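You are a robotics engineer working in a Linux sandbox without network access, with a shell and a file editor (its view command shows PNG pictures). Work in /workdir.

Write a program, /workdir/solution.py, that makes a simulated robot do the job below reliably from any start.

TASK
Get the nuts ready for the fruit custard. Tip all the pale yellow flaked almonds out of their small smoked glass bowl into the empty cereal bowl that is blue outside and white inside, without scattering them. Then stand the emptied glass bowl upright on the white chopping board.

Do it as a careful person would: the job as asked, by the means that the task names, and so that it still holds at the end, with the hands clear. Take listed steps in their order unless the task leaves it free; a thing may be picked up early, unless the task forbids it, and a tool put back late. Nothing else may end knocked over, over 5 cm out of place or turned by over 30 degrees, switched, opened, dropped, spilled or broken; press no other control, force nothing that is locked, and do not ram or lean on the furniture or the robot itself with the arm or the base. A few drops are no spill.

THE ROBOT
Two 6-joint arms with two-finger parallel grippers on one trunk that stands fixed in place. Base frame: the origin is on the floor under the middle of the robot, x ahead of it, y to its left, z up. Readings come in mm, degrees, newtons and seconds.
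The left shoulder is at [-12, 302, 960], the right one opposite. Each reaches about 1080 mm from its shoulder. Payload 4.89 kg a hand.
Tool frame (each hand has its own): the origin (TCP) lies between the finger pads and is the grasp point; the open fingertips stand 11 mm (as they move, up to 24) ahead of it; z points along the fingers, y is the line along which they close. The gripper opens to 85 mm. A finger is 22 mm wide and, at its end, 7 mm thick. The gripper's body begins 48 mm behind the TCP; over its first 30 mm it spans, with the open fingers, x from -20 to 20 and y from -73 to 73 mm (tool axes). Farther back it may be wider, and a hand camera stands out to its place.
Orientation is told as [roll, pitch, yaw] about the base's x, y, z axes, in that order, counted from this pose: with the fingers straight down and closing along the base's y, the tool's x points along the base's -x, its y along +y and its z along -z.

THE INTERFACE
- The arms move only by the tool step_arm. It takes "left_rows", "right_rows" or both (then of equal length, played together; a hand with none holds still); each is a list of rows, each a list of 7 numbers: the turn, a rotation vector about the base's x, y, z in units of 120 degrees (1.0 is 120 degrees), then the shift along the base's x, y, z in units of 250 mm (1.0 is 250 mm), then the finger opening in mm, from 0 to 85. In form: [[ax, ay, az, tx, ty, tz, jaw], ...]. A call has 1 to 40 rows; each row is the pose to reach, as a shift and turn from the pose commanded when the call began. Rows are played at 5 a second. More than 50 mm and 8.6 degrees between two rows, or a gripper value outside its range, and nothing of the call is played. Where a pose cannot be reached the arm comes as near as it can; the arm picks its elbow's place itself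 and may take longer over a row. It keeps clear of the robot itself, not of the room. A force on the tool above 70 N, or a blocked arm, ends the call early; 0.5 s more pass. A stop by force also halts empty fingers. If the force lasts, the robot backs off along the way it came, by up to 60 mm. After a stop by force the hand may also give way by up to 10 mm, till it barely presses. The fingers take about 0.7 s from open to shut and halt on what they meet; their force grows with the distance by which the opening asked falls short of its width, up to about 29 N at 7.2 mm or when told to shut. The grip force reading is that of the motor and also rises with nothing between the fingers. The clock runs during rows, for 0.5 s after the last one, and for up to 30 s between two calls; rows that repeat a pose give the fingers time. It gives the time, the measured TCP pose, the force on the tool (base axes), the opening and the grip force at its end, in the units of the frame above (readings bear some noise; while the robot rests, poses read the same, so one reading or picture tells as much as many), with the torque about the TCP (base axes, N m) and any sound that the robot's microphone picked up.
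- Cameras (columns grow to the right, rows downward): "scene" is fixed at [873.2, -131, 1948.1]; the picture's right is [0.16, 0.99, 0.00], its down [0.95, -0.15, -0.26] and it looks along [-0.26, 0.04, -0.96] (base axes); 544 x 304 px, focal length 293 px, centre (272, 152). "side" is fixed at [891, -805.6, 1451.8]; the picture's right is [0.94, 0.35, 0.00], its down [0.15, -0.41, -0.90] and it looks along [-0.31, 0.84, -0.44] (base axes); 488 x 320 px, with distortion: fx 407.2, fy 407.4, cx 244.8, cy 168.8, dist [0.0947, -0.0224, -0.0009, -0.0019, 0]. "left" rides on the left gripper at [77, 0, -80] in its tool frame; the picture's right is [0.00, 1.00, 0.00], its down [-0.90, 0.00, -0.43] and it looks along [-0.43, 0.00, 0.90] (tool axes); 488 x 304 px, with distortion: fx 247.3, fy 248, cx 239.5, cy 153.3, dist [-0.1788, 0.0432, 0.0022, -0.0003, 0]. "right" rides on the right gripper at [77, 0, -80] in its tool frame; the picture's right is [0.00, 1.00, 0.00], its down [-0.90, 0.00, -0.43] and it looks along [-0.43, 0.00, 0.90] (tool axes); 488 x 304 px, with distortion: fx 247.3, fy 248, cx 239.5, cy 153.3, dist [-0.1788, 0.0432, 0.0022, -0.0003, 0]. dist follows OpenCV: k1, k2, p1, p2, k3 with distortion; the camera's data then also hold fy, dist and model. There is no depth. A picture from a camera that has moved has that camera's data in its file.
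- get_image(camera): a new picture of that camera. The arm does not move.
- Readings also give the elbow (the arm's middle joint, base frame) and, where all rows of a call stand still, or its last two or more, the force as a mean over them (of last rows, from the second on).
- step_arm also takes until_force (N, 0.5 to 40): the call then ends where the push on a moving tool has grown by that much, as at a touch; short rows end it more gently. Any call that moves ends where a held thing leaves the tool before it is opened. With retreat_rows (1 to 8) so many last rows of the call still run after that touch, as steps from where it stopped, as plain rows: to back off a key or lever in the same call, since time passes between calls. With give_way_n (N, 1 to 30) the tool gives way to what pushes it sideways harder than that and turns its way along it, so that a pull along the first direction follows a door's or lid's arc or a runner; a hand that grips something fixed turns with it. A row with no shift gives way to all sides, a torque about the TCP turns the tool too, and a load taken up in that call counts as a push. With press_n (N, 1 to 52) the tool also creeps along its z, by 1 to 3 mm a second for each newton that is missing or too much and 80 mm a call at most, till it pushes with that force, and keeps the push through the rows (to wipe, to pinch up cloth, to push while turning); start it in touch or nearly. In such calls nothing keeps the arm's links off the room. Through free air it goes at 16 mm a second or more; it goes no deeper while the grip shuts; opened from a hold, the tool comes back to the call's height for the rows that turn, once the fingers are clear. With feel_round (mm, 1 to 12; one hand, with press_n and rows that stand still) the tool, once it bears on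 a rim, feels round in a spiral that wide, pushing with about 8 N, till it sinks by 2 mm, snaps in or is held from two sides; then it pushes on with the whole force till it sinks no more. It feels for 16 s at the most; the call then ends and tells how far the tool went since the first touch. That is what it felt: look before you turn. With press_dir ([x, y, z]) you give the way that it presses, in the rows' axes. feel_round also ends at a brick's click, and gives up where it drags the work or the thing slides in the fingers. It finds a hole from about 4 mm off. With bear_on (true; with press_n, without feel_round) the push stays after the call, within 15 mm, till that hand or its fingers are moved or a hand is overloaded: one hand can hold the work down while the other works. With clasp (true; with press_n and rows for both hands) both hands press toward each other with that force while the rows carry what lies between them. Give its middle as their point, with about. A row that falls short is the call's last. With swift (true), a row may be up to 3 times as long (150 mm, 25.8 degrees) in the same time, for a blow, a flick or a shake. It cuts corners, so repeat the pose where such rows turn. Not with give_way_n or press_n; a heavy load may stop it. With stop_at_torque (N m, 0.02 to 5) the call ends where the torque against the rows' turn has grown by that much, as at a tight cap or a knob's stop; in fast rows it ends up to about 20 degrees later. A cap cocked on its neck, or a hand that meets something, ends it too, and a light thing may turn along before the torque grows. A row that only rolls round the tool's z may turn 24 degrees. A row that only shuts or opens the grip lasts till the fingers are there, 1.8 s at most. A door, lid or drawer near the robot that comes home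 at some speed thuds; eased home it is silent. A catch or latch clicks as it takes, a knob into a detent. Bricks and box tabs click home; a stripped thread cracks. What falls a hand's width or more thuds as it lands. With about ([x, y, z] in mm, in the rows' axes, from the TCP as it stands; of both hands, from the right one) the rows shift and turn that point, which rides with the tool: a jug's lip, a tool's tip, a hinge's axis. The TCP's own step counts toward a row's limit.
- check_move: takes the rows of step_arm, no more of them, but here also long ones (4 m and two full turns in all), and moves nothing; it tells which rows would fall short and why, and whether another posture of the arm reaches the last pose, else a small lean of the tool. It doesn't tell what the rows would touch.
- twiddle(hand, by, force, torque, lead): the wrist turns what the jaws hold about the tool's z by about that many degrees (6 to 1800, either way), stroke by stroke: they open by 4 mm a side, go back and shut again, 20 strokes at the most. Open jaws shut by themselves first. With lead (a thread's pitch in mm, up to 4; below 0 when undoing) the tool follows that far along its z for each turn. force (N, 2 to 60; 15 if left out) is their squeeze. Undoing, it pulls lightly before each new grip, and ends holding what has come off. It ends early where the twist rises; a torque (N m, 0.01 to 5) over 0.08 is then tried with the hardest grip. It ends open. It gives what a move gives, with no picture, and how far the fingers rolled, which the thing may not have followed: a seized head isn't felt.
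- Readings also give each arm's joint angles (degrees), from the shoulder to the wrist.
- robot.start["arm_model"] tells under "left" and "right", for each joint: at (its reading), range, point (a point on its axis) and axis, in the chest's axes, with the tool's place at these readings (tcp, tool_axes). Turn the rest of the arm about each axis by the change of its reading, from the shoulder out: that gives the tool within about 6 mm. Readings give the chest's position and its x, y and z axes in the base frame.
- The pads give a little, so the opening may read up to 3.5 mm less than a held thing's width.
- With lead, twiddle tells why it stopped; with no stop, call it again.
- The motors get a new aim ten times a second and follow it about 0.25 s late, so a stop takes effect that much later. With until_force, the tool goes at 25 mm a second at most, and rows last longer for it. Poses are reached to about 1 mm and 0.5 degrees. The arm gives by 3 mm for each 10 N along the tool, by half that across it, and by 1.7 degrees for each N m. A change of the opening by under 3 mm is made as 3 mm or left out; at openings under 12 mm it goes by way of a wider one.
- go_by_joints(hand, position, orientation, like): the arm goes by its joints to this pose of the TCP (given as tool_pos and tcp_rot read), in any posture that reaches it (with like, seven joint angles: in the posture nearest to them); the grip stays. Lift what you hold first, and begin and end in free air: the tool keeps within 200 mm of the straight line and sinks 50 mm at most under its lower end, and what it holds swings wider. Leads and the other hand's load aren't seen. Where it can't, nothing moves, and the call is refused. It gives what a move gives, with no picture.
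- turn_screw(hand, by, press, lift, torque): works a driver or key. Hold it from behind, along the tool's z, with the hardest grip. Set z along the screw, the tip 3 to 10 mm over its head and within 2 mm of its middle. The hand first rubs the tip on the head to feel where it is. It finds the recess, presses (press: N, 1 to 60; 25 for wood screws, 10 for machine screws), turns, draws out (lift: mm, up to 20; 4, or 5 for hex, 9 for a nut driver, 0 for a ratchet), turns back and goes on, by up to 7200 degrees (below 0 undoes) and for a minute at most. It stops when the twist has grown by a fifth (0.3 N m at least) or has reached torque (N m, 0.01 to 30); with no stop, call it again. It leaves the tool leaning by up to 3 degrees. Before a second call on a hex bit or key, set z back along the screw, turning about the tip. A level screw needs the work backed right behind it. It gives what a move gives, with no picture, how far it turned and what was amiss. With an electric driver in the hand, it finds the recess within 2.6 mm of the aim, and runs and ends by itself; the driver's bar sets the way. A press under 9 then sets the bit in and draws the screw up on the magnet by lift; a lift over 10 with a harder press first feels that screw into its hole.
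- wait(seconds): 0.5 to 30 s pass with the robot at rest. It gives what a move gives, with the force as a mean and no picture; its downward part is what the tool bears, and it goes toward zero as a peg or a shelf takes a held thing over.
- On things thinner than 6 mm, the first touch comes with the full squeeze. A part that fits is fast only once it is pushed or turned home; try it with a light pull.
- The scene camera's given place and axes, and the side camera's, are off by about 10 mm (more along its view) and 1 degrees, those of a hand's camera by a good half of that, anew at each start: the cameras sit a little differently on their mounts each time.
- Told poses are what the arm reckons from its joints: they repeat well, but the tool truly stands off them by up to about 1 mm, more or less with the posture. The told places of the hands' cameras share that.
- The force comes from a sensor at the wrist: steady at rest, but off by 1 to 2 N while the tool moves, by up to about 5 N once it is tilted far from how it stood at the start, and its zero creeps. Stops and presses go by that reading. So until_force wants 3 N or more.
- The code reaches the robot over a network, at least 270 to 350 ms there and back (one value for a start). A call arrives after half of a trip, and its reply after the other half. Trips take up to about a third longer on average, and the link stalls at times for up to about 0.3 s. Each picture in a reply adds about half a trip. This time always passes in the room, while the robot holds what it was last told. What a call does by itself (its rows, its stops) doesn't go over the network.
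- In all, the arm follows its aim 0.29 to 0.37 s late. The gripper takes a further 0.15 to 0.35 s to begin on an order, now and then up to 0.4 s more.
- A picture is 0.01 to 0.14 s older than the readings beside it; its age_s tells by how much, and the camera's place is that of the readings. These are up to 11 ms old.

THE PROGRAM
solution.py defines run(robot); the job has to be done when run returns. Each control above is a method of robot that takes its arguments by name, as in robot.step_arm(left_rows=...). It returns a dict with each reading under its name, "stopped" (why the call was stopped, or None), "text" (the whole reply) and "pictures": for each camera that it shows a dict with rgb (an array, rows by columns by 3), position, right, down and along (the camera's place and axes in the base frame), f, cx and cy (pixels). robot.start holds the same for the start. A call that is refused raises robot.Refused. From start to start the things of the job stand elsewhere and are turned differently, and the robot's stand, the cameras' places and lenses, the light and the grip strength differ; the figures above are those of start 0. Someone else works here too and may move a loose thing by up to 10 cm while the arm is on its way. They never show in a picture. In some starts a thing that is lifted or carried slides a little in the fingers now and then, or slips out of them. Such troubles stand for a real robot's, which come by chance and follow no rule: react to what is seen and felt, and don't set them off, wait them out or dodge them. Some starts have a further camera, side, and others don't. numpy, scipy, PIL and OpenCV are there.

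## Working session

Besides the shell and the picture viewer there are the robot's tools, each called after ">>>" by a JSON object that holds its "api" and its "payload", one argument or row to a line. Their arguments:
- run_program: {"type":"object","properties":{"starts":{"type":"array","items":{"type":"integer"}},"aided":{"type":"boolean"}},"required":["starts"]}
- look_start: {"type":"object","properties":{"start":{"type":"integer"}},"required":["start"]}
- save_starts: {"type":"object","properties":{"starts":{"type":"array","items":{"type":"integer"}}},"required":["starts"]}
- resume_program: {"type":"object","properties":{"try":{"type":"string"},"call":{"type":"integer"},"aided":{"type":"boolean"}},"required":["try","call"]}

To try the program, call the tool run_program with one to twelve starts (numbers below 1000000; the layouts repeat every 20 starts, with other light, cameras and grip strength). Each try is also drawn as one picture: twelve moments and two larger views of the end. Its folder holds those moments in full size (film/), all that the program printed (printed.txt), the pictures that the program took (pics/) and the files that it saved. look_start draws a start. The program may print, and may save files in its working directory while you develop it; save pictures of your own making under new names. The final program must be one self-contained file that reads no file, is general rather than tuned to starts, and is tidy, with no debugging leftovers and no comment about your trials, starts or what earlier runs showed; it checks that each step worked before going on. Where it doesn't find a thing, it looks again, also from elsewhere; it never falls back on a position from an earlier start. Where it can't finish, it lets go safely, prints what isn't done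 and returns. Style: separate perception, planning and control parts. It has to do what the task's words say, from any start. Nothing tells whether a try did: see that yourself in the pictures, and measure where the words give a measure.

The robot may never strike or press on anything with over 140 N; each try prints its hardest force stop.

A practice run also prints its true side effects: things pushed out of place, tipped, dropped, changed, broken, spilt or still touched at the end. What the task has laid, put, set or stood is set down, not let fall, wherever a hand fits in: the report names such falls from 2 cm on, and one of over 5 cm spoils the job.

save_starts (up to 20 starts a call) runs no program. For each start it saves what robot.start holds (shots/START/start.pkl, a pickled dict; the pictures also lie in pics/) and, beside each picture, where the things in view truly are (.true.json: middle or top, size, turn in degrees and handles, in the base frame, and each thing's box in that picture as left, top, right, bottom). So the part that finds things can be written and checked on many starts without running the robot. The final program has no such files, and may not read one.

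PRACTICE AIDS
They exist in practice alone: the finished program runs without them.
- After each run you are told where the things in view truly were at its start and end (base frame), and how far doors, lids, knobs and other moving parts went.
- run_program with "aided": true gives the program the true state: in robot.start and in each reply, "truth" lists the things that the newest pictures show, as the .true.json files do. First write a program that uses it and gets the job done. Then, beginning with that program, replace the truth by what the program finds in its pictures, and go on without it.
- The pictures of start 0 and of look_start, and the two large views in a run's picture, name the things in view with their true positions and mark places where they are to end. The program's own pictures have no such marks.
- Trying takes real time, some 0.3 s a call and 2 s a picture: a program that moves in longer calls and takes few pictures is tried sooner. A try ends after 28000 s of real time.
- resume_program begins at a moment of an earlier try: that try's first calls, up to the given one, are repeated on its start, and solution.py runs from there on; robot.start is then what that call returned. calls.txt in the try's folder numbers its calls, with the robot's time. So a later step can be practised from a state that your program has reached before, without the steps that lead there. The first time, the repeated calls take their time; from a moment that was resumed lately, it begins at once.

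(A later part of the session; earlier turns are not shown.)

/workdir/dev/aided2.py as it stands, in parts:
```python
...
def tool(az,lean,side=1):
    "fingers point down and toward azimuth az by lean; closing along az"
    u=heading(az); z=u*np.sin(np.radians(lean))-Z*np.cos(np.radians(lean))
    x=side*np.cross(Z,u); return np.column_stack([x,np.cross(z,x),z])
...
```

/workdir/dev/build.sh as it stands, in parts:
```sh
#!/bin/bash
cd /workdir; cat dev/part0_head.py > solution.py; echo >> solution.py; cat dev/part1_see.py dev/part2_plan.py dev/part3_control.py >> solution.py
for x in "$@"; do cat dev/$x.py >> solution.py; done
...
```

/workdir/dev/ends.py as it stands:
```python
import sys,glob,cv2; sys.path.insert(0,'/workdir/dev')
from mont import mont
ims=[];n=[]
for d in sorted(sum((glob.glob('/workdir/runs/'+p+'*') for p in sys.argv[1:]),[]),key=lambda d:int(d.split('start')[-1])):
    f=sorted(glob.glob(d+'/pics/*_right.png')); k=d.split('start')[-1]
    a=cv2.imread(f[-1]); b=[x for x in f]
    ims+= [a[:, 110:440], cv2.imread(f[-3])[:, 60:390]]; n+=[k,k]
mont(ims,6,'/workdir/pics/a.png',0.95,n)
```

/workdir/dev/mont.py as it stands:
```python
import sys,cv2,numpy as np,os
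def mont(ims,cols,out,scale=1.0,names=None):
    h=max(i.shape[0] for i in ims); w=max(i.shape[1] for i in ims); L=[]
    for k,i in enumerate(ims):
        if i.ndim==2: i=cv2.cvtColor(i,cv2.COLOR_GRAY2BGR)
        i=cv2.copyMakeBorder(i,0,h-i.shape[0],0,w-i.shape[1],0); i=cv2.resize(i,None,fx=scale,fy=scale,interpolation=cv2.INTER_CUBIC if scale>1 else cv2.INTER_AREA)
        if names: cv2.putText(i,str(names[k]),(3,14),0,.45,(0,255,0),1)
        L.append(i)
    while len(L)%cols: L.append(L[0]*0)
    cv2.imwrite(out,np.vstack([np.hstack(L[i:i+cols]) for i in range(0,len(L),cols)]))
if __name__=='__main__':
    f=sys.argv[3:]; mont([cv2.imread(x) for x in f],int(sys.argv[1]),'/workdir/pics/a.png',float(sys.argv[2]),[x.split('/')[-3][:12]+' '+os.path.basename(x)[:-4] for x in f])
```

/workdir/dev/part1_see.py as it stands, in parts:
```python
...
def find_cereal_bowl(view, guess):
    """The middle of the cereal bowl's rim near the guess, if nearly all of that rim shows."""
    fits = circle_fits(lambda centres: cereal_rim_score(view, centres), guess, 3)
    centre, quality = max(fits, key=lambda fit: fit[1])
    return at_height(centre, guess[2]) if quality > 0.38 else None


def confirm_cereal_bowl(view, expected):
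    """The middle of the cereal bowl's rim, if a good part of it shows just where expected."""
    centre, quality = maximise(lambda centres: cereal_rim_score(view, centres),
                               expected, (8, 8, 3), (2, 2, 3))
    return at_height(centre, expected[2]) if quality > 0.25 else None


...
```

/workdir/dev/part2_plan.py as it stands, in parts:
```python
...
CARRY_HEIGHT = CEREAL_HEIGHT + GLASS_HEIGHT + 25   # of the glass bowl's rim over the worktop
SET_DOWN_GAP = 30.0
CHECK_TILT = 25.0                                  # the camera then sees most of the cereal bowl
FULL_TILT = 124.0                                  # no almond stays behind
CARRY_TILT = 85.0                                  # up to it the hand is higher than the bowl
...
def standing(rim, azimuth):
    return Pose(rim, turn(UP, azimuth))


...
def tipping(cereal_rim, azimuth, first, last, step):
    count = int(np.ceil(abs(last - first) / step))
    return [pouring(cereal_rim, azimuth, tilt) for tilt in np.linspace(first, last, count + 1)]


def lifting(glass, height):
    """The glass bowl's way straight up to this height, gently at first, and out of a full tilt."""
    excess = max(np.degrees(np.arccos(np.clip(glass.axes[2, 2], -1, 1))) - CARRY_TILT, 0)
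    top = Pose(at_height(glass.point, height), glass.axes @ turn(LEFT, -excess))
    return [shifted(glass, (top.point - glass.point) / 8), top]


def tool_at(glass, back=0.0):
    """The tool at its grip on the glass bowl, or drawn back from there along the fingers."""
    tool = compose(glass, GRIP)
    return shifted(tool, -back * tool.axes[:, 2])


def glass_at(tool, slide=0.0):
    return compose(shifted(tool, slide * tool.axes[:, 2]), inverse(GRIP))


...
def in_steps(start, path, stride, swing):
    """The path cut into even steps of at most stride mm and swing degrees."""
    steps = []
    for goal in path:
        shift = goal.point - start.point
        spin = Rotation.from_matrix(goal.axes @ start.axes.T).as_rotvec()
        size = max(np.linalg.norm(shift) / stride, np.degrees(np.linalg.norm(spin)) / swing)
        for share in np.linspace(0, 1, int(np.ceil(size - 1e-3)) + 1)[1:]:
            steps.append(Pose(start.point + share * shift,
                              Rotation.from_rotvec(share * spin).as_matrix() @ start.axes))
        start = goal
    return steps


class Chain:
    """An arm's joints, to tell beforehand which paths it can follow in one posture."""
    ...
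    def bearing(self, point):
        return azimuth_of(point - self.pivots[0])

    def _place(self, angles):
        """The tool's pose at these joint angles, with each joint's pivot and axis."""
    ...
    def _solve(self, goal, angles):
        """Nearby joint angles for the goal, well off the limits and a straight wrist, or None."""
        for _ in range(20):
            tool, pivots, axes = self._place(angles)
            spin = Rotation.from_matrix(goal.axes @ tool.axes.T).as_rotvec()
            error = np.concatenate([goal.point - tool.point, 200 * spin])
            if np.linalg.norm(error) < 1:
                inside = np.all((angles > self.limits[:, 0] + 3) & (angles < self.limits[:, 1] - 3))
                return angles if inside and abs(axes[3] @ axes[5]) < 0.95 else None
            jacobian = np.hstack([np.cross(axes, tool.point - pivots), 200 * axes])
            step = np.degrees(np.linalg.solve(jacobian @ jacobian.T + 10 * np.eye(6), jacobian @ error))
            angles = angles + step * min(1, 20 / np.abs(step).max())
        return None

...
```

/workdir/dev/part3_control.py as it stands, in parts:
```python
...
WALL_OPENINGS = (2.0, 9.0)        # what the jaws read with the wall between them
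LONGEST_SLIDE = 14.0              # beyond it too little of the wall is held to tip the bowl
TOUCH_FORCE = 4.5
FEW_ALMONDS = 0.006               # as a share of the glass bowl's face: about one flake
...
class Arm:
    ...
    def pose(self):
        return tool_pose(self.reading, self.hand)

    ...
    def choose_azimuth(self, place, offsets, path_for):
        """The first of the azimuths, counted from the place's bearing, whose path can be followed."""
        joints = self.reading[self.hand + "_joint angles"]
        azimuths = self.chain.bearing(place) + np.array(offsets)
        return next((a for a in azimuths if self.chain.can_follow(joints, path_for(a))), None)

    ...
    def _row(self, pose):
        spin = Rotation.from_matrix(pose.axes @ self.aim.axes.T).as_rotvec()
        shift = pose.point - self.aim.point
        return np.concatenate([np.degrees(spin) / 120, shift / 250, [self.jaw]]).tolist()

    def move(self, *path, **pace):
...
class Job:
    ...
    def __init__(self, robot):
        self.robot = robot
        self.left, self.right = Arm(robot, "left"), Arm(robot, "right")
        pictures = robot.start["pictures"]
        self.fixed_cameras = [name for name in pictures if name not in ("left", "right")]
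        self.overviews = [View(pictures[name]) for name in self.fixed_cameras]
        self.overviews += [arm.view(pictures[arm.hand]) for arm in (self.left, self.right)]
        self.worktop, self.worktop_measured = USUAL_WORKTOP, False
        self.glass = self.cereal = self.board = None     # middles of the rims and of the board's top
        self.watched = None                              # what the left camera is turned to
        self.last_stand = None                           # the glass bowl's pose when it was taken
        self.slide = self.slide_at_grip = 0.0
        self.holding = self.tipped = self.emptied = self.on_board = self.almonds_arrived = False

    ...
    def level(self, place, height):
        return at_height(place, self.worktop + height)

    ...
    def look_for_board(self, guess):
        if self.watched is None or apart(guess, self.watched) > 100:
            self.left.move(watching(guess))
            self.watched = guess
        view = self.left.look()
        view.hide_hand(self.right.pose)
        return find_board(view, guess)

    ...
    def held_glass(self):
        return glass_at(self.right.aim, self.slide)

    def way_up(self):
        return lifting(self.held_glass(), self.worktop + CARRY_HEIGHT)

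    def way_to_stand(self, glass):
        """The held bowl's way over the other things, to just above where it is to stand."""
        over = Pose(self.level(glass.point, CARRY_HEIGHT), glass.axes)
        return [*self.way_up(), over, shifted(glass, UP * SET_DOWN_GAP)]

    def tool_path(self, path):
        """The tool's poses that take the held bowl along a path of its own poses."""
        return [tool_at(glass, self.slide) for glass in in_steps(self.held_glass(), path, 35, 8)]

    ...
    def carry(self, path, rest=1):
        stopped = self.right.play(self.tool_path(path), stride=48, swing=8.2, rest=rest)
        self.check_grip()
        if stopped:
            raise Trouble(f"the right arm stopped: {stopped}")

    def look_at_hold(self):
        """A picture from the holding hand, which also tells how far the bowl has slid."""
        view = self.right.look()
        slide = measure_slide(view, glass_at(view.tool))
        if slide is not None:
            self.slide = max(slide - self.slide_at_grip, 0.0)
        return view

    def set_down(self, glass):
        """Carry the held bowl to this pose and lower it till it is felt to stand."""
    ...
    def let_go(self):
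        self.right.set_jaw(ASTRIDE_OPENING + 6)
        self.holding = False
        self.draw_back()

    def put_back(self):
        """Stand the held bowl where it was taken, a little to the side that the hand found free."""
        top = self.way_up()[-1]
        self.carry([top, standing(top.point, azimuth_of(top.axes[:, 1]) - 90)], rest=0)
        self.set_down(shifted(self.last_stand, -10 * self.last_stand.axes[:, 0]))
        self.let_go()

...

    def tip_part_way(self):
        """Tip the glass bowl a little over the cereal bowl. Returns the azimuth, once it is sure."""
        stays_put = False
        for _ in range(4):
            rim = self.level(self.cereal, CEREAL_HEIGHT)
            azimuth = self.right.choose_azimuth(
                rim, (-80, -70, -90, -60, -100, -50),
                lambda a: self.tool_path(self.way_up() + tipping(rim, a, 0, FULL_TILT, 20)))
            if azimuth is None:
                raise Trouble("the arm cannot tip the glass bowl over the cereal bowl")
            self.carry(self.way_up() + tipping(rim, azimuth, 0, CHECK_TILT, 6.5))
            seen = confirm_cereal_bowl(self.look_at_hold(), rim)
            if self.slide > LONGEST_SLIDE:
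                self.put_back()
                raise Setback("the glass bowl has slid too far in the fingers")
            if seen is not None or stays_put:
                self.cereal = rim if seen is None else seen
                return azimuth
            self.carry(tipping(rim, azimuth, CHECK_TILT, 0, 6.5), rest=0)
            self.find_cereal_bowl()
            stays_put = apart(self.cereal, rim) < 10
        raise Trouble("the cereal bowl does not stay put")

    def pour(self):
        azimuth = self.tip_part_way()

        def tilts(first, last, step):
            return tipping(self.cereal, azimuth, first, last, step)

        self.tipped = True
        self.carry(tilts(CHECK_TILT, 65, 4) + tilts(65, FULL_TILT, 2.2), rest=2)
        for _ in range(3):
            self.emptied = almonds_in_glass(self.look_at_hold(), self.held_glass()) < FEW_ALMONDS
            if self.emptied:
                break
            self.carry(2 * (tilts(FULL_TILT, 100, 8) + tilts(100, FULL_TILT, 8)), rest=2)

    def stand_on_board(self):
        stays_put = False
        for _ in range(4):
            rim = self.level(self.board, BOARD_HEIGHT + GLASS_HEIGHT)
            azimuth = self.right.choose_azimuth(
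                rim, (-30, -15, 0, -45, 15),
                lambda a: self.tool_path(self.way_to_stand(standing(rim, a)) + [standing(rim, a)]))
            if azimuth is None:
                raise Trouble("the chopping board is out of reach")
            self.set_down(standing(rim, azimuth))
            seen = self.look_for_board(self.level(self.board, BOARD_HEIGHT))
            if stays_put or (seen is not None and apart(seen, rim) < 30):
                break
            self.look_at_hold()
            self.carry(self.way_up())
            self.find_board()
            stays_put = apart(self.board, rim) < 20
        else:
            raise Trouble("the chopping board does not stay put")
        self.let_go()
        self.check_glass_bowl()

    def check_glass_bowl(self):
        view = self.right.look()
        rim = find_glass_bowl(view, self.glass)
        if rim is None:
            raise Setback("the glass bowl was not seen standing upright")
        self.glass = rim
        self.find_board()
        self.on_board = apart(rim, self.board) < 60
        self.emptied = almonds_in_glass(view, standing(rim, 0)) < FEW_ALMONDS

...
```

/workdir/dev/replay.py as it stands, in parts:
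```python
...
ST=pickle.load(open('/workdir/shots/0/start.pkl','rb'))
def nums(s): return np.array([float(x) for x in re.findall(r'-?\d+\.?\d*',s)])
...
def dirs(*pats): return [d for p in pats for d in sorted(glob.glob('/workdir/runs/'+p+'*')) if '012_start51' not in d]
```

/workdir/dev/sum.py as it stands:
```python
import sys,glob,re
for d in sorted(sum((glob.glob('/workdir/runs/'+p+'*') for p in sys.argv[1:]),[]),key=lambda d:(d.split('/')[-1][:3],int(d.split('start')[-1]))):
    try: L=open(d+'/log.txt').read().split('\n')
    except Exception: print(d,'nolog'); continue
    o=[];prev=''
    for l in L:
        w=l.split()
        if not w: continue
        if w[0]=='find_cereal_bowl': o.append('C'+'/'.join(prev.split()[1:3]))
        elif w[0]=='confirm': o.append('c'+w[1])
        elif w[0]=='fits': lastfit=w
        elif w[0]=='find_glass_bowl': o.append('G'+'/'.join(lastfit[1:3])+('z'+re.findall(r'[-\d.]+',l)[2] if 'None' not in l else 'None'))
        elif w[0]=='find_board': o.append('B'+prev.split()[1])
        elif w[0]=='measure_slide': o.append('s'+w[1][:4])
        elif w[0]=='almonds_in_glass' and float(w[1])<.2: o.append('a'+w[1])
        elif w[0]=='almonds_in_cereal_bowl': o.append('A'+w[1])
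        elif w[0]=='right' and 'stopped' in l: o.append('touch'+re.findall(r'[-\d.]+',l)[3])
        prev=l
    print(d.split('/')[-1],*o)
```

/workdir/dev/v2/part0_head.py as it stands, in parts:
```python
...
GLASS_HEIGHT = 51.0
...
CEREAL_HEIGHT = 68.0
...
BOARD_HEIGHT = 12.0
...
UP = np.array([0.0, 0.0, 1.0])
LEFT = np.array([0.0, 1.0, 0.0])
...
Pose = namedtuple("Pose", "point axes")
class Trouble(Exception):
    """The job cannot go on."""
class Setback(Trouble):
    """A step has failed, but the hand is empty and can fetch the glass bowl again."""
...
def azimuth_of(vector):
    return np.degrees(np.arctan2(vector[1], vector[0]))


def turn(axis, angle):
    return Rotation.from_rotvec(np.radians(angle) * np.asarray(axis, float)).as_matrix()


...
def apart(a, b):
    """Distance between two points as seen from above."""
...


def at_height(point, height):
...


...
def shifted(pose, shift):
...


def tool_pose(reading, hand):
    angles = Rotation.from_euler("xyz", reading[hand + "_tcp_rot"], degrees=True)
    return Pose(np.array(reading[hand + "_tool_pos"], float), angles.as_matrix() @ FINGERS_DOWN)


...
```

View /workdir/runs/015_start11/film.png

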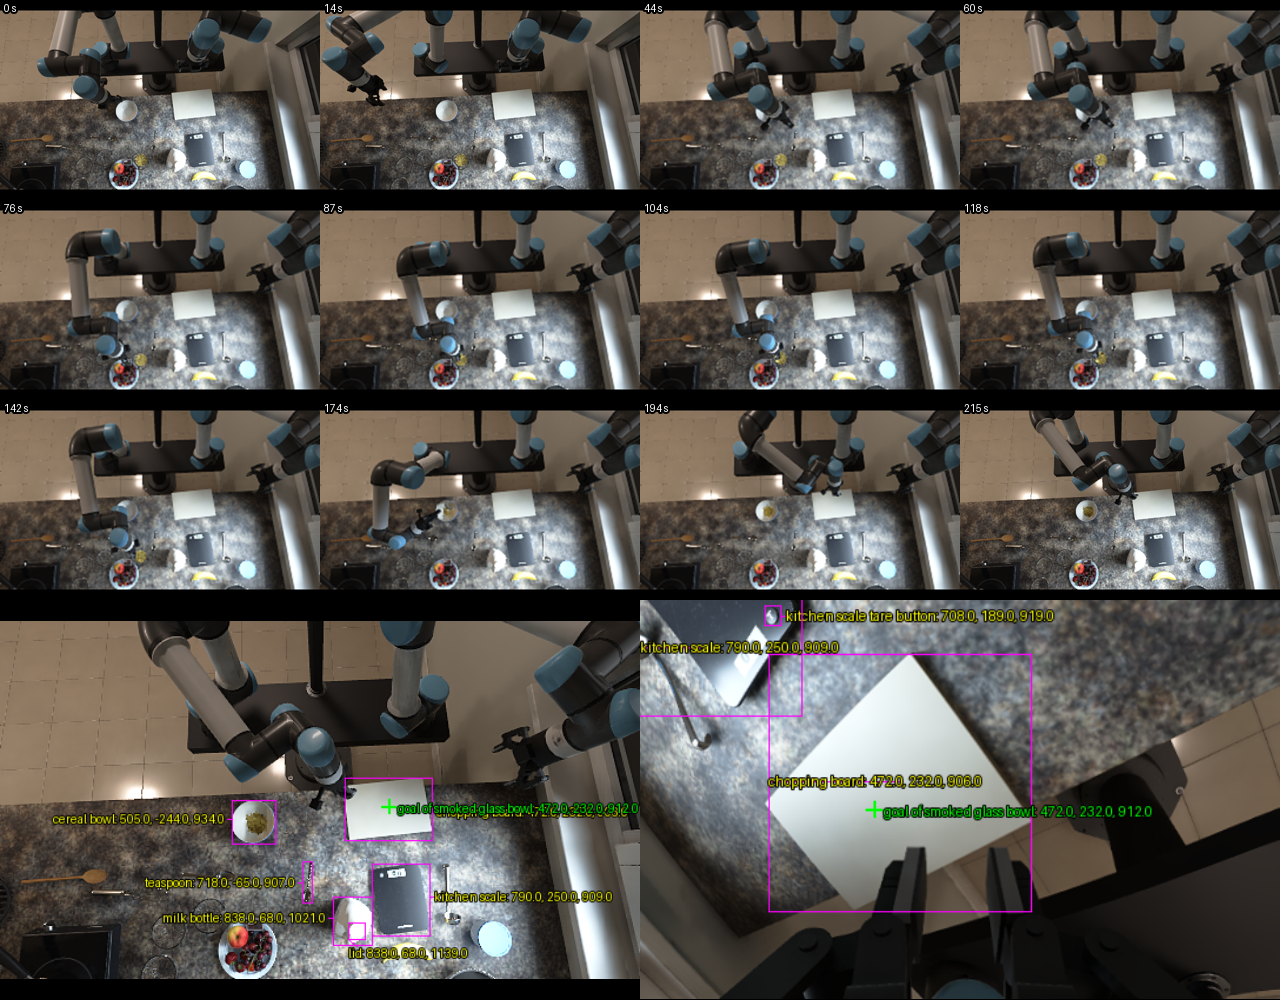

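```bash
cd /workdir && mkdir -p dev/v3 && cp dev/part*.py dev/v3/ && python3 - <<'E'
def sub(f,a,b):
    s=open(f).read(); assert s.count(a)==1,(f,a,s.count(a)); open(f,'w').write(s.replace(a,b))
p0,p1,p2,p3='dev/part0_head.py','dev/part1_see.py','dev/part2_plan.py','dev/part3_control.py'
sub(p0,'''def tool_pose(reading, hand):''','''def spin_between(a, b):
    """The rotation vector, in degrees, that turns one pose into the other."""
    return np.degrees(Rotation.from_matrix(b.axes @ a.axes.T).as_rotvec())


def between(a, b, share):
    return Pose(a.point + share * (b.point - a.point), turn(spin_between(a, b), share) @ a.axes)


def tool_pose(reading, hand):''')
sub(p2,'SET_DOWN_GAP = 30.0','SET_DOWN_GAP = 14.0')
s=open(p2).read()
a=s.index('def lifting('); b=s.index('def tool_at(')
s=s[:a]+'''def tilt_of(glass):
    return np.degrees(np.arccos(np.clip(glass.axes[2, 2], -1, 1)))


def lifting(glass, height):
    """The glass bowl's way straight up to this height, gently at first, and out of a full tilt."""
    axes = glass.axes @ turn(LEFT, min(CARRY_TILT - tilt_of(glass), 0))
    top = Pose(at_height(glass.point, height), axes)
    return [between(glass, top, 0.12), top]


def way_to_stand(glass, goal, height):
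    """The glass bowl's way over the other things, at this height, to just above the goal.

    A tipped bowl is mostly righted on the way down.
    """
    way = lifting(glass, height)
    axes = between(way[-1], goal, 0.4 if tilt_of(glass) > 45 else 1).axes
    return way + [Pose(at_height(goal.point, height), axes), shifted(goal, UP * SET_DOWN_GAP)]


'''+s[b:]
a=s.index('        shift = goal.point - start.point'); b=s.index('        start = goal\n')
s=s[:a]+'''        size = max(np.linalg.norm(goal.point - start.point) / stride,
                   np.linalg.norm(spin_between(start, goal)) / swing)
        shares = np.linspace(0, 1, int(np.ceil(size - 1e-3)) + 1)[1:]
        steps.extend(between(start, goal, share) for share in shares)
'''+s[b:]
open(p2,'w').write(s)
sub(p2,'''            spin = Rotation.from_matrix(goal.axes @ tool.axes.T).as_rotvec()
''','''            spin = np.radians(spin_between(tool, goal))
''')
sub(p3,'''        spin = Rotation.from_matrix(pose.axes @ self.aim.axes.T).as_rotvec()
        shift = pose.point - self.aim.point
        return np.concatenate([np.degrees(spin) / 120, shift / 250, [self.jaw]]).tolist()
''','''        spin, shift = spin_between(self.aim, pose), pose.point - self.aim.point
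        return np.concatenate([spin / 120, shift / 250, [self.jaw]]).tolist()
''')
sub(p3,'''LONGEST_SLIDE = 14.0              # beyond it too little of the wall is held to tip the bowl
''','')
sub(p3,'''        """The held bowl's way over the other things, to just above where it is to stand."""
        over = Pose(self.level(glass.point, CARRY_HEIGHT), glass.axes)
        return [*self.way_up(), over, shifted(glass, UP * SET_DOWN_GAP)]
''','''        return way_to_stand(self.held_glass(), glass, self.worktop + CARRY_HEIGHT)
''')
sub(p3,'''        top = self.way_up()[-1]
        self.carry([top, standing(top.point, azimuth_of(top.axes[:, 1]) - 90)], rest=0)
''','''        if tilt_of(self.held_glass()) > 45:
            top = self.way_up()[-1]
            self.carry([top, standing(top.point, azimuth_of(top.axes[:, 1]) - 90)], rest=0)
''')
sub(p3,'''        self.holding = self.tipped''','''        self.cereal_stays_put = False
        self.holding = self.tipped''')
s=open(p3).read()
a=s.index('    def tip_part_way(self):'); b=s.index('    def pour(self):')
s=s[:a]+'''    def tip_part_way(self):
        """Tip the glass bowl a little and see that the cereal bowl is below. Returns the azimuth."""
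        rim = self.level(self.cereal, CEREAL_HEIGHT)
        azimuth = self.right.choose_azimuth(
            rim, (-80, -70, -90, -60, -100, -50),
            lambda a: self.tool_path(self.way_up() + tipping(rim, a, 0, FULL_TILT, 20)))
        if azimuth is None:
            raise Trouble("the arm cannot tip the glass bowl over the cereal bowl")
        self.carry(self.way_up() + tipping(rim, azimuth, 0, CHECK_TILT, 6.5))
        seen = confirm_cereal_bowl(self.look_at_hold(), rim)
        if seen is None and not self.cereal_stays_put:
            self.put_back()
            self.find_cereal_bowl()
            self.cereal_stays_put = apart(self.cereal, rim) < 10
            raise Setback("the cereal bowl was not seen where it had stood")
        self.cereal = rim if seen is None else seen
        return azimuth

'''+s[b:]
a=s.index('    def stand_on_board(self):'); b=s.index('    def check_glass_bowl(self):')
s=s[:a]+'''    def stand_on_board(self):
        for _ in range(3):
            rim = self.level(self.board, BOARD_HEIGHT + GLASS_HEIGHT)
            azimuth = self.right.choose_azimuth(
                rim, (-30, -15, 0, -45, 15),
                lambda a: self.tool_path(self.way_to_stand(standing(rim, a)) + [standing(rim, a)]))
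            if azimuth is None:
                raise Trouble("the chopping board is out of reach")
            self.set_down(standing(rim, azimuth))
            seen = self.look_for_board(self.level(self.board, BOARD_HEIGHT))
            if seen is None or apart(seen, rim) < 30:
                break
            self.board = seen
            self.look_at_hold()
        self.let_go()
        self.check_glass_bowl()

'''+s[b:]
open(p3,'w').write(s)
E
cat > dev/t22.py <<'E'
from replay import *
ch=Chain(ST,'right'); seenl=set()
for d in dirs('011','012','013'):
    s=int(d.split('start')[-1])
    if s%20 in seenl: continue
    seenl.add(s%20); L=open(d+'/log.txt').read().split('\n')
    B=nums([l for l in L if 'find_board' in l][0])[:3]; O=nums([l for l in L if 'find_glass_bowl' in l][0])[:3]
    i=[k for k,l in enumerate(L) if 'almonds_in_glass 0.00' in l][0]; l=[x for x in L[:i] if x.startswith('right')][-1]
    q=np.array(eval(re.findall(r'\[.*?\]',l)[2]),float); tool=ch._place(q[ch.real])[0]; g=glass_at(tool); bottle=O+[0,227,0]
    rim=at_height(B,963); o=[]
    for off in (-30,-15,0):
        a=ch.bearing(rim)+off; P=[tool_at(x) for x in in_steps(g,way_to_stand(g,standing(rim,a),1044),35,8)]
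        ang=q[ch.real]; clr=999; sing=0; mx=0; ok=True; low=999
        for p in P:
            n=ch._solve(p,ang)
            if n is None: ok=False; break
            mx=max(mx,np.abs(n-ang).max()); ang=n; t,piv,ax=ch._place(ang); sing=max(sing,abs(ax[3]@ax[5]))
            chainp=np.vstack([piv[2:],t.point]); pts=np.vstack([np.linspace(chainp[k],chainp[k+1],8) for k in range(len(chainp)-1)])
            clr=min(clr,np.hypot(np.maximum(np.hypot(*(pts-bottle)[:,:2].T)-65,0),np.maximum(pts[:,2]-1150,0)).min())
        o.append(f'{off}: {ok} rows {len(P)} sing {sing:.2f} step {mx:.0f} bottle {clr:.0f}')
    print(s,*o,sep=' | ')
E
dev/build.sh trace; cd dev; python3 t22.py
```

```text
992 solution.py
40 | -30: True rows 26 sing 0.71 step 8 bottle 281 | -15: True rows 26 sing 0.70 step 8 bottle 279 | 0: True rows 27 sing 0.70 step 8 bottle 275
41 | -30: True rows 23 sing 0.70 step 8 bottle 258 | -15: True rows 24 sing 0.70 step 8 bottle 256 | 0: True rows 25 sing 0.70 step 8 bottle 252
42 | -30: True rows 25 sing 0.66 step 7 bottle 263 | -15: True rows 25 sing 0.66 step 8 bottle 260 | 0: True rows 26 sing 0.66 step 8 bottle 256
44 | -30: True rows 31 sing 0.76 step 8 bottle 246 | -15: True rows 32 sing 0.76 step 8 bottle 243 | 0: True rows 33 sing 0.76 step 8 bottle 239
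45 | -30: True rows 30 sing 0.74 step 7 bottle 258 | -15: True rows 31 sing 0.74 step 7 bottle 255 | 0: True rows 31 sing 0.74 step 7 bottle 251
46 | -30: True rows 22 sing 0.70 step 8 bottle 230 | -15: True rows 23 sing 0.70 step 8 bottle 227 | 0: True rows 24 sing 0.70 step 8 bottle 222
47 | -30: True rows 23 sing 0.69 step 8 bottle 226 | -15: True rows 24 sing 0.69 step 8 bottle 223 | 0: True rows 25 sing 0.69 step 8 bottle 219
48 | -30: True rows 26 sing 0.72 step 8 bottle 248 | -15: True rows 26 sing 0.72 step 8 bottle 246 | 0: True rows 27 sing 0.72 step 8 bottle 242
49 | -30: True rows 23 sing 0.70 step 8 bottle 238 | -15: True rows 24 sing 0.70 step 8 bottle 235 | 0: True rows 25 sing 0.70 step 8 bottle 230
50 | -30: True rows 31 sing 0.76 step 8 bottle 260 | -15: True rows 32 sing 0.76 step 8 bottle 258 | 0: True rows 33 sing 0.76 step 8 bottle 254
52 | -30: True rows 29 sing 0.73 step 7 bottle 302 | -15: True rows 30 sing 0.73 step 7 bottle 300 | 0: True rows 31 sing 0.73 step 7 bottle 296
53 | -30: True rows 27 sing 0.74 step 9 bottle 248 | -15: True rows 27 sing 0.74 step 9 bottle 246 | 0: True rows 28 sing 0.74 step 9 bottle 243
54 | -30: True rows 30 sing 0.74 step 8 bottle 269 | -15: True rows 31 sing 0.75 step 8 bottle 266 | 0: True rows 32 sing 0.75 step 8 bottle 262
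55 | -30: True rows 26 sing 0.70 step 7 bottle 250 | -15: True rows 26 sing 0.70 step 8 bottle 246 | 0: True rows 27 sing 0.69 step 7 bottle 242
56 | -30: True rows 27 sing 0.72 step 7 bottle 249 | -15: True rows 28 sing 0.72 step 7 bottle 247 | 0: True rows 28 sing 0.71 step 7 bottle 243
57 | -30: True rows 23 sing 0.72 step 8 bottle 234 | -15: True rows 24 sing 0.72 step 8 bottle 231 | 0: True rows 25 sing 0.72 step 8 bottle 227
58 | -30: True rows 25 sing 0.68 step 7 bottle 275 | -15: True rows 25 sing 0.68 step 8 bottle 273 | 0: True rows 26 sing 0.67 step 7 bottle 270
59 | -30: True rows 30 sing 0.74 step 7 bottle 255 | -15: True rows 31 sing 0.74 step 7 bottle 253 | 0: True rows 32 sing 0.74 step 7 bottle 248
63 | -30: True rows 26 sing 0.70 step 7 bottle 303 | -15: True rows 27 sing 0.69 step 7 bottle 302 | 0: True rows 27 sing 0.69 step 7 bottle 300
51 | -30: True rows 29 sing 0.73 step 7 bottle 256 | -15: True rows 30 sing 0.73 step 7 bottle 253 | 0: True rows 31 sing 0.74 step 7 bottle 249
```

>>> {"api": "run_program", "payload": {
  "starts": [60,61,62,64,65,66,67,68,69,70,72,73]
}}

```text
start 60: the program ran to its end; ended at 89 s after 28 calls; force stops 0; side effects: none; picture: runs/017_start60/film.png
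truly, at the start (base frame, mm): smoked glass bowl middle [939.0, -109.0, 926.0], turned -90.0 degrees; cereal bowl middle [573.0, -250.0, 934.0], turned 153.0 degrees; chopping board top [587.0, 99.0, 912.0], turned -79.0 degrees; chopping board middle [587.0, 99.0, 906.0], turned -79.0 degrees
truly, at the end (base frame, mm): smoked glass bowl middle [580.0, 109.0, 938.0], turned -89.0 degrees; cereal bowl middle [573.0, -250.0, 934.0], turned 153.0 degrees; chopping board top [587.0, 99.0, 912.0], turned -79.0 degrees; spoon middle [782.0, -365.0, 909.0], turned 85.0 degrees; fluted glass bowl middle [909.0, -344.0, 928.0], turned -90.0 degrees
truly, parts that move: top counter drawer slides from 0 (shut) to 475 (open) mm: 0 at the start, 0 to 0 on the way, 0 at the end; kitchen scale tare button slides from 0 (shut) to 2 (open) mm: -0 at the start, -0 to -0 on the way, -0 at the end
Done: the almonds are in the cereal bowl and the glass bowl stands on the board.

start 61: the program ran to its end; ended at 88 s after 28 calls; force stops 0; side effects: none; picture: runs/017_start61/film.png
truly, at the start (base frame, mm): smoked glass bowl middle [889.0, -158.0, 926.0], turned -90.0 degrees; cereal bowl middle [552.0, -189.0, 934.0], turned -75.0 degrees; chopping board top [545.0, 97.0, 912.0], turned -105.0 degrees; chopping board middle [545.0, 97.0, 906.0], turned -105.0 degrees; kitchen scale tare button middle [758.0, 189.0, 919.0], slid to -0.0 (shut 0.0, open 2.0); lid middle [888.0, 68.0, 1139.0], turned -24.0 degrees
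truly, at the end (base frame, mm): smoked glass bowl middle [547.0, 96.0, 938.0], turned -93.0 degrees; cereal bowl middle [552.0, -189.0, 934.0], turned -75.0 degrees; chopping board top [545.0, 97.0, 912.0], turned -105.0 degrees; spoon middle [732.0, -415.0, 909.0], turned 85.0 degrees; fluted glass bowl middle [859.0, -393.0, 928.0], turned -90.0 degrees; teaspoon middle [768.0, -65.0, 907.0], turned -10.0 degrees; saffron box lid middle [897.0, -249.0, 930.0], turned -92.0 degrees; saffron box middle [896.0, -248.0, 925.0], turned -92.0 degrees
truly, parts that move: kitchen scale tare button slides from 0 (shut) to 2 (open) mm: -0 at the start, -0 to -0 on the way, -0 at the end; top counter drawer slides from 0 (shut) to 475 (open) mm: 0 at the start, 0 to 0 on the way, 0 at the end
Done: the almonds are in the cereal bowl and the glass bowl stands on the board.

start 62: the program ran to its end; ended at 87 s after 28 calls; force stops 0; side effects: none; picture: runs/017_start62/film.png
truly, at the start (base frame, mm): smoked glass bowl middle [839.0, -108.0, 926.0], turned -90.0 degrees; cereal bowl middle [457.0, -213.0, 934.0], turned 160.0 degrees; chopping board top [499.0, 96.0, 912.0], turned 78.0 degrees; chopping board middle [499.0, 96.0, 906.0], turned 78.0 degrees; spoon middle [682.0, -365.0, 909.0], turned 85.0 degrees
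truly, at the end (base frame, mm): smoked glass bowl middle [500.0, 87.0, 938.0], turned -93.0 degrees; cereal bowl middle [457.0, -213.0, 934.0], turned 160.0 degrees; chopping board top [499.0, 96.0, 912.0], turned 78.0 degrees; spoon middle [682.0, -365.0, 909.0], turned 85.0 degrees; fluted glass bowl middle [809.0, -343.0, 928.0], turned -90.0 degrees
truly, parts that move: top counter drawer slides from 0 (shut) to 475 (open) mm: 0 at the start, 0 to 0 on the way, 0 at the end; kitchen scale tare button slides from 0 (shut) to 2 (open) mm: -0 at the start, -0 to -0 on the way, -0 at the end
Done: the almonds are in the cereal bowl and the glass bowl stands on the board.

start 64: the program ran to its end; ended at 89 s after 28 calls; force stops 0; side effects: none; picture: runs/017_start64/film.png
truly, at the start (base frame, mm): smoked glass bowl middle [889.0, -159.0, 926.0], turned -90.0 degrees; cereal bowl middle [589.0, -342.0, 934.0], turned -6.0 degrees; chopping board top [562.0, 186.0, 912.0], turned -70.0 degrees; chopping board middle [562.0, 186.0, 906.0], turned -70.0 degrees
truly, at the end (base frame, mm): smoked glass bowl middle [563.0, 185.0, 938.0], turned -82.0 degrees; cereal bowl middle [589.0, -342.0, 934.0], turned -6.0 degrees; chopping board top [562.0, 186.0, 912.0], turned -70.0 degrees; spoon middle [732.0, -415.0, 909.0], turned 85.0 degrees; fluted glass bowl middle [859.0, -394.0, 928.0], turned -90.0 degrees; fluted glass bowl middle [900.0, -525.0, 928.0], turned -83.0 degrees
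truly, parts that move: top counter drawer slides from 0 (shut) to 475 (open) mm: 0 at the start, 0 to 0 on the way, 0 at the end; kitchen scale tare button slides from 0 (shut) to 2 (open) mm: -0 at the start, -0 to -0 on the way, -0 at the end
Done: the almonds are in the cereal bowl and the glass bowl stands on the board.

start 65: the program ran to its end; ended at 88 s after 29 calls; force stops 0; side effects: none; picture: runs/017_start65/film.png
truly, at the start (base frame, mm): smoked glass bowl middle [889.0, -109.0, 926.0], turned -90.0 degrees; cereal bowl middle [545.0, -237.0, 934.0], turned -132.0 degrees; chopping board top [533.0, 242.0, 912.0], turned 100.0 degrees; chopping board middle [533.0, 242.0, 906.0], turned 100.0 degrees
truly, at the end (base frame, mm): smoked glass bowl middle [537.0, 249.0, 938.0], turned -86.0 degrees; cereal bowl middle [545.0, -237.0, 934.0], turned -132.0 degrees; chopping board top [533.0, 242.0, 912.0], turned 100.0 degrees; spoon middle [732.0, -365.0, 909.0], turned 85.0 degrees; fluted glass bowl middle [859.0, -344.0, 928.0], turned -90.0 degrees; chopping board middle [533.0, 242.0, 906.0], turned 100.0 degrees
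truly, parts that move: top counter drawer slides from 0 (shut) to 475 (open) mm: 0 at the start, 0 to 0 on the way, 0 at the end; kitchen scale tare button slides from 0 (shut) to 2 (open) mm: -0 at the start, -0 to -0 on the way, -0 at the end
Done: the almonds are in the cereal bowl and the glass bowl stands on the board.

start 66: the program ran to its end; ended at 86 s after 28 calls; force stops 0; side effects: none; picture: runs/017_start66/film.png
truly, at the start (base frame, mm): smoked glass bowl middle [839.0, -59.0, 926.0], turned -90.0 degrees; cereal bowl middle [494.0, -102.0, 934.0], turned -167.0 degrees; chopping board top [525.0, 170.0, 912.0], turned -90.0 degrees; chopping board middle [525.0, 170.0, 906.0], turned -90.0 degrees; lid middle [838.0, 168.0, 1139.0], turned -24.0 degrees
truly, at the end (base frame, mm): smoked glass bowl middle [525.0, 163.0, 938.0], turned -89.0 degrees; cereal bowl middle [494.0, -102.0, 934.0], turned -167.0 degrees; chopping board top [525.0, 170.0, 912.0], turned -90.0 degrees; spoon middle [682.0, -315.0, 909.0], turned 85.0 degrees; fluted glass bowl middle [809.0, -294.0, 928.0], turned -90.0 degrees; saffron box lid middle [847.0, -149.0, 930.0], turned -92.0 degrees; teaspoon middle [718.0, 35.0, 907.0], turned -10.0 degrees; saffron box middle [846.0, -148.0, 925.0], turned -92.0 degrees; apple middle [880.0, -203.0, 944.0], turned -90.0 degrees
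truly, parts that move: top counter drawer slides from 0 (shut) to 475 (open) mm: 0 at the start, 0 to 0 on the way, 0 at the end; kitchen scale tare button slides from 0 (shut) to 2 (open) mm: -0 at the start, -0 to -0 on the way, -0 at the end
Done: the almonds are in the cereal bowl and the glass bowl stands on the board.

start 67: the program ran to its end; ended at 86 s after 28 calls; force stops 0; side effects: none; picture: runs/017_start67/film.png
truly, at the start (base frame, mm): smoked glass bowl middle [889.0, -109.0, 926.0], turned -90.0 degrees; cereal bowl middle [506.0, -146.0, 934.0], turned -81.0 degrees; chopping board top [575.0, 120.0, 912.0], turned -90.0 degrees; chopping board middle [575.0, 120.0, 906.0], turned -90.0 degrees; lid middle [888.0, 118.0, 1139.0], turned -24.0 degrees; kitchen scale tare button middle [758.0, 239.0, 919.0], slid to -0.0 (shut 0.0, open 2.0)
truly, at the end (base frame, mm): smoked glass bowl middle [571.0, 121.0, 938.0], turned -89.0 degrees; cereal bowl middle [506.0, -146.0, 934.0], turned -81.0 degrees; chopping board top [575.0, 120.0, 912.0], turned -90.0 degrees; spoon middle [732.0, -365.0, 909.0], turned 85.0 degrees
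truly, parts that move: kitchen scale tare button slides from 0 (shut) to 2 (open) mm: -0 at the start, -0 to -0 on the way, -0 at the end; top counter drawer slides from 0 (shut) to 475 (open) mm: 0 at the start, 0 to 0 on the way, 0 at the end
Done: the almonds are in the cereal bowl and the glass bowl stands on the board.

start 68: the program ran to its end; ended at 85 s after 28 calls; force stops 0; side effects: none; picture: runs/017_start68/film.png
truly, at the start (base frame, mm): smoked glass bowl middle [889.0, -109.0, 926.0], turned -90.0 degrees; cereal bowl middle [540.0, -134.0, 934.0], turned -83.0 degrees; chopping board top [537.0, 215.0, 912.0], turned -86.0 degrees; chopping board middle [537.0, 215.0, 906.0], turned -86.0 degrees
truly, at the end (base frame, mm): smoked glass bowl middle [539.0, 210.0, 938.0], turned -88.0 degrees; cereal bowl middle [540.0, -134.0, 934.0], turned -83.0 degrees; chopping board top [537.0, 215.0, 912.0], turned -86.0 degrees; spoon middle [732.0, -365.0, 909.0], turned 85.0 degrees; teaspoon middle [768.0, -15.0, 907.0], turned -10.0 degrees; fluted glass bowl middle [859.0, -344.0, 928.0], turned -90.0 degrees; saffron box lid middle [897.0, -199.0, 930.0], turned -92.0 degrees; chopping board middle [537.0, 215.0, 906.0], turned -86.0 degrees; saffron box middle [896.0, -198.0, 925.0], turned -92.0 degrees
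truly, parts that move: top counter drawer slides from 0 (shut) to 475 (open) mm: 0 at the start, 0 to 0 on the way, 0 at the end; kitchen scale tare button slides from 0 (shut) to 2 (open) mm: -0 at the start, -0 to -0 on the way, -0 at the end
Done: the almonds are in the cereal bowl and the glass bowl stands on the board.

start 69: the program ran to its end; ended at 87 s after 28 calls; force stops 0; side effects: none; picture: runs/017_start69/film.png
truly, at the start (base frame, mm): smoked glass bowl middle [939.0, -159.0, 926.0], turned -90.0 degrees; cereal bowl middle [545.0, -138.0, 934.0], turned 178.0 degrees; chopping board top [615.0, 138.0, 912.0], turned -83.0 degrees; chopping board middle [615.0, 138.0, 906.0], turned -83.0 degrees
truly, at the end (base frame, mm): smoked glass bowl middle [612.0, 137.0, 938.0], turned -86.0 degrees; cereal bowl middle [545.0, -138.0, 934.0], turned 178.0 degrees; chopping board top [615.0, 138.0, 912.0], turned -83.0 degrees; spoon middle [782.0, -415.0, 909.0], turned 85.0 degrees; teaspoon middle [818.0, -65.0, 907.0], turned -10.0 degrees
truly, parts that move: top counter drawer slides from 0 (shut) to 475 (open) mm: 0 at the start, 0 to 0 on the way, 0 at the end; kitchen scale tare button slides from 0 (shut) to 2 (open) mm: -0 at the start, -0 to -0 on the way, -0 at the end
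Done: the almonds are in the cereal bowl and the glass bowl stands on the board.

start 70: the program ran to its end; ended at 89 s after 28 calls; force stops 0; side effects: none; picture: runs/017_start70/film.png
truly, at the start (base frame, mm): smoked glass bowl middle [939.0, -159.0, 926.0], turned -90.0 degrees; cereal bowl middle [641.0, -316.0, 934.0], turned -14.0 degrees; chopping board top [583.0, 223.0, 912.0], turned 79.0 degrees; chopping board middle [583.0, 223.0, 906.0], turned 79.0 degrees
truly, at the end (base frame, mm): smoked glass bowl middle [581.0, 229.0, 938.0], turned -80.0 degrees; cereal bowl middle [641.0, -316.0, 934.0], turned -14.0 degrees; chopping board top [583.0, 223.0, 912.0], turned 79.0 degrees; spoon middle [782.0, -415.0, 909.0], turned 85.0 degrees; fluted glass bowl middle [909.0, -394.0, 928.0], turned -90.0 degrees; fluted glass bowl middle [950.0, -525.0, 928.0], turned -83.0 degrees; saffron box lid middle [947.0, -249.0, 930.0], turned -92.0 degrees
truly, parts that move: top counter drawer slides from 0 (shut) to 475 (open) mm: 0 at the start, 0 to 0 on the way, 0 at the end; kitchen scale tare button slides from 0 (shut) to 2 (open) mm: -0 at the start, -0 to -0 on the way, -0 at the end
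Done: the almonds are in the cereal bowl and the glass bowl stands on the board.

start 72: the program ran to its end; ended at 88 s after 28 calls; force stops 0; side effects: none; picture: runs/017_start72/film.png
truly, at the start (base frame, mm): smoked glass bowl middle [889.0, -158.0, 926.0], turned -90.0 degrees; cereal bowl middle [585.0, -387.0, 934.0], turned 68.0 degrees; chopping board top [528.0, 82.0, 912.0], turned 96.0 degrees; chopping board middle [528.0, 82.0, 906.0], turned 96.0 degrees
truly, at the end (base frame, mm): smoked glass bowl middle [529.0, 85.0, 938.0], turned -91.0 degrees; cereal bowl middle [585.0, -387.0, 934.0], turned 68.0 degrees; chopping board top [528.0, 82.0, 912.0], turned 96.0 degrees; spoon middle [732.0, -415.0, 909.0], turned 85.0 degrees; fluted glass bowl middle [859.0, -393.0, 928.0], turned -90.0 degrees; whisk middle [775.0, -680.0, 927.0], turned 86.0 degrees; fluted glass bowl middle [900.0, -525.0, 928.0], turned -83.0 degrees
truly, parts that move: top counter drawer slides from 0 (shut) to 475 (open) mm: 0 at the start, 0 to 0 on the way, 0 at the end; kitchen scale tare button slides from 0 (shut) to 2 (open) mm: -0 at the start, -0 to -0 on the way, -0 at the end
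Done: the almonds are in the cereal bowl and the glass bowl stands on the board.

start 73: the program ran to its end; ended at 87 s after 28 calls; force stops 0; side effects: none; picture: runs/017_start73/film.png
truly, at the start (base frame, mm): smoked glass bowl middle [939.0, -159.0, 926.0], turned -90.0 degrees; cereal bowl middle [633.0, -227.0, 934.0], turned 75.0 degrees; chopping board top [603.0, 159.0, 912.0], turned 77.0 degrees; chopping board middle [603.0, 159.0, 906.0], turned 77.0 degrees
truly, at the end (base frame, mm): smoked glass bowl middle [604.0, 165.0, 938.0], turned -85.0 degrees; cereal bowl middle [633.0, -227.0, 934.0], turned 75.0 degrees; chopping board top [603.0, 159.0, 912.0], turned 77.0 degrees; spoon middle [782.0, -415.0, 909.0], turned 85.0 degrees; fluted glass bowl middle [909.0, -394.0, 928.0], turned -90.0 degrees; saffron box lid middle [947.0, -249.0, 930.0], turned -92.0 degrees; saffron box middle [946.0, -248.0, 925.0], turned -92.0 degrees; apple middle [980.0, -303.0, 944.0], turned -90.0 degrees; teaspoon middle [818.0, -65.0, 907.0], turned -10.0 degrees; grape middle [1009.0, -252.0, 958.0], turned -90.0 degrees; grape middle [985.0, -234.0, 933.0], turned -90.0 degrees
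truly, parts that move: top counter drawer slides from 0 (shut) to 475 (open) mm: 0 at the start, 0 to 0 on the way, 0 at the end; kitchen scale tare button slides from 0 (shut) to 2 (open) mm: -0 at the start, -0 to -0 on the way, -0 at the end
Done: the almonds are in the cereal bowl and the glass bowl stands on the board.
```

```bash
cd /workdir && python3 dev/sum.py 017
```

```text
017_start60 B0.86/0.40 C0.86/0.38 G0.52/0.10z952.5 G0.47/0.10z952.1 s2.87 s0.87 c0.41 s0.37 a0.000 touch961.1 B0.76/0.37 a0.000 G0.69/0.06z964.1 B0.78/0.36 a0.000 C0.69/0.41 A1.000
017_start61 B0.87/0.41 C0.87/0.41 G0.42/0.07z950.2 G0.43/0.09z949.1 s0.37 s0.62 c0.50 s4.37 a0.000 touch961.4 B0.60/0.43 a0.000 G0.61/0.04z961.9 B0.79/0.45 a0.000 C0.65/0.39 A1.000
017_start62 B0.78/0.38 C0.75/0.26 G0.42/0.08z952.9 G0.40/0.10z951. s0.00 s1.62 c0.46 s6.62 a0.000 touch976.1 B0.67/0.36 a0.000 G0.58/0.05z964.1 B0.74/0.39 a0.000 C0.67/0.54 A1.000
017_start64 B0.84/0.40 C0.83/0.53 G0.44/0.08z952.5 G0.45/0.10z951.8 s1.00 s-0.7 c0.44 s-1.1 a0.000 touch960.6 B0.72/0.37 a0.000 G0.61/0.03z964.9 B0.78/0.37 a0.000 C0.76/0.56 A1.000
017_start65 B0.88/0.44 C0.82/0.53 G0.53/0.09z951.4 G0.45/0.12z949.5 s0.62 s-0.2 c0.38 s-1.5 a0.000 touch969.4 touch969.4 B0.80/0.42 a0.000 G0.68/0.08z963. B0.83/0.47 a0.000 C0.67/0.45 A0.986
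017_start66 B0.87/0.42 C0.83/0.20 G0.54/0.06z952.1 G0.47/0.10z951.8 s3.75 s1.62 c0.48 s1.12 a0.000 touch960.5 B0.77/0.39 a0.000 G0.72/0.09z963.8 B0.84/0.36 a0.000 C0.70/0.18 A1.000
017_start67 B0.93/0.44 C0.81/0.19 G0.46/0.08z951.4 G0.43/0.10z950.2 s-0.5 s-1.8 c0.45 s-1.8 a0.000 touch961.4 B0.80/0.41 a0.000 G0.64/0.07z963. B0.90/0.41 a0.000 C0.69/0.50 A1.000
017_start68 B0.74/0.50 C0.81/0.39 G0.46/0.08z952.5 G0.42/0.09z951. s2.00 s2.37 c0.40 s4.37 a0.000 touch967.6 B0.57/0.41 a0.001 G0.58/0.06z964.5 B0.68/0.52 a0.001 C0.66/0.53 A1.000
017_start69 B0.93/0.45 C0.80/0.68 G0.46/0.07z951.4 G0.41/0.10z950.2 s1.25 s0.37 c0.45 s-0.2 a0.000 touch959.6 B0.76/0.42 a0.000 G0.66/0.06z963.4 B0.88/0.41 a0.000 C0.69/0.42 A1.000
017_start70 B0.83/0.42 C0.90/0.61 G0.52/0.08z952.9 G0.43/0.09z950.6 s-0.3 s-0.8 c0.42 s-0.8 a0.000 touch959.3 B0.56/0.35 a0.000 G0.72/0.05z964.5 B0.74/0.38 a0.000 C0.69/0.53 A1.000
017_start72 B0.71/0.42 C0.82/0.32 G0.30/0.07z952.9 G0.40/0.10z951.4 s1.50 s0.50 c0.41 s0.12 a0.000 touch961.6 B0.71/0.39 a0.000 G0.49/0.06z963. B0.70/0.46 a0.000 C0.71/0.39 A1.000
017_start73 B0.87/0.43 C0.86/0.59 G0.47/0.08z950.2 G0.41/0.10z950.2 s1.62 s-0.5 c0.40 s-0.8 a0.000 touch958.8 B0.62/0.38 a0.000 G0.68/0.05z961.9 B0.78/0.38 a0.000 C0.74/0.45 A1.000
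```

```bash
cd /workdir && for s in 62 65 68; do grep -E "^right" runs/017_start$s/log.txt | sed -E 's/ q \[[^]]*\]//' | cut -c1-110 | tail -7 | head -5; echo; done; sed -i 's/,6,.\/workdir\/pics\/a.png.,0.95/,8,"\/workdir\/pics\/a.png",0.66/' dev/ends.py; python3 dev/ends.py 017
```

```text
right t 51.8 [402.3, -136.4, 1072.4] open 4.0 F [0.1, -0.1, -2.1] 
right t 61.3 [479.6, -242.9, 1069.7] open 4.0 F [-0.7, 1.4, -1.7] 
right t 67.7 [444.6, 71.1, 982.2] open 3.6 F [-0.2, -0.4, -1.4] 
right t 69.2 [444.6, 72.1, 976.1] open 3.6 F [-0.2, -0.6, -0.6] stopped in row 4 (right hand): the force on th
right t 74.7 [444.6, 72.2, 976.4] open 30.0 F [-0.4, -0.5, 0.1] 

right t 60.1 [562.2, -264.1, 1069.2] open 4.4 F [-3.0, 1.9, -3.4] 
right t 67.4 [486.5, 226.4, 974.4] open 3.9 F [-0.2, 0.4, -0.7] 
right t 68.9 [486.5, 226.5, 969.4] open 3.9 F [-0.3, 1.4, 1.8] stopped in row 3 (right hand): the force on the
right t 70.2 [486.4, 226.4, 969.4] open 3.9 F [-0.7, 0.8, 2.2] stopped in row 3 (right hand): the force on the
right t 75.3 [486.4, 226.4, 969.5] open 29.9 F [-0.9, 0.8, 1.1] 

right t 49.9 [481.1, -61.1, 1072.0] open 4.0 F [0.4, -0.2, -1.3] 
right t 59.4 [560.6, -156.3, 1069.9] open 4.0 F [0.6, -2.2, 1.2] 
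right t 65.9 [489.0, 190.3, 977.9] open 4.0 F [0.2, 0.1, -0.9] 
right t 67.6 [489.7, 190.0, 967.6] open 4.0 F [0.4, 0.3, -0.2] stopped in row 4 (right hand): the force on the
right t 73.2 [489.7, 189.9, 967.8] open 30.0 F [0.3, -0.1, 0.2] 
```

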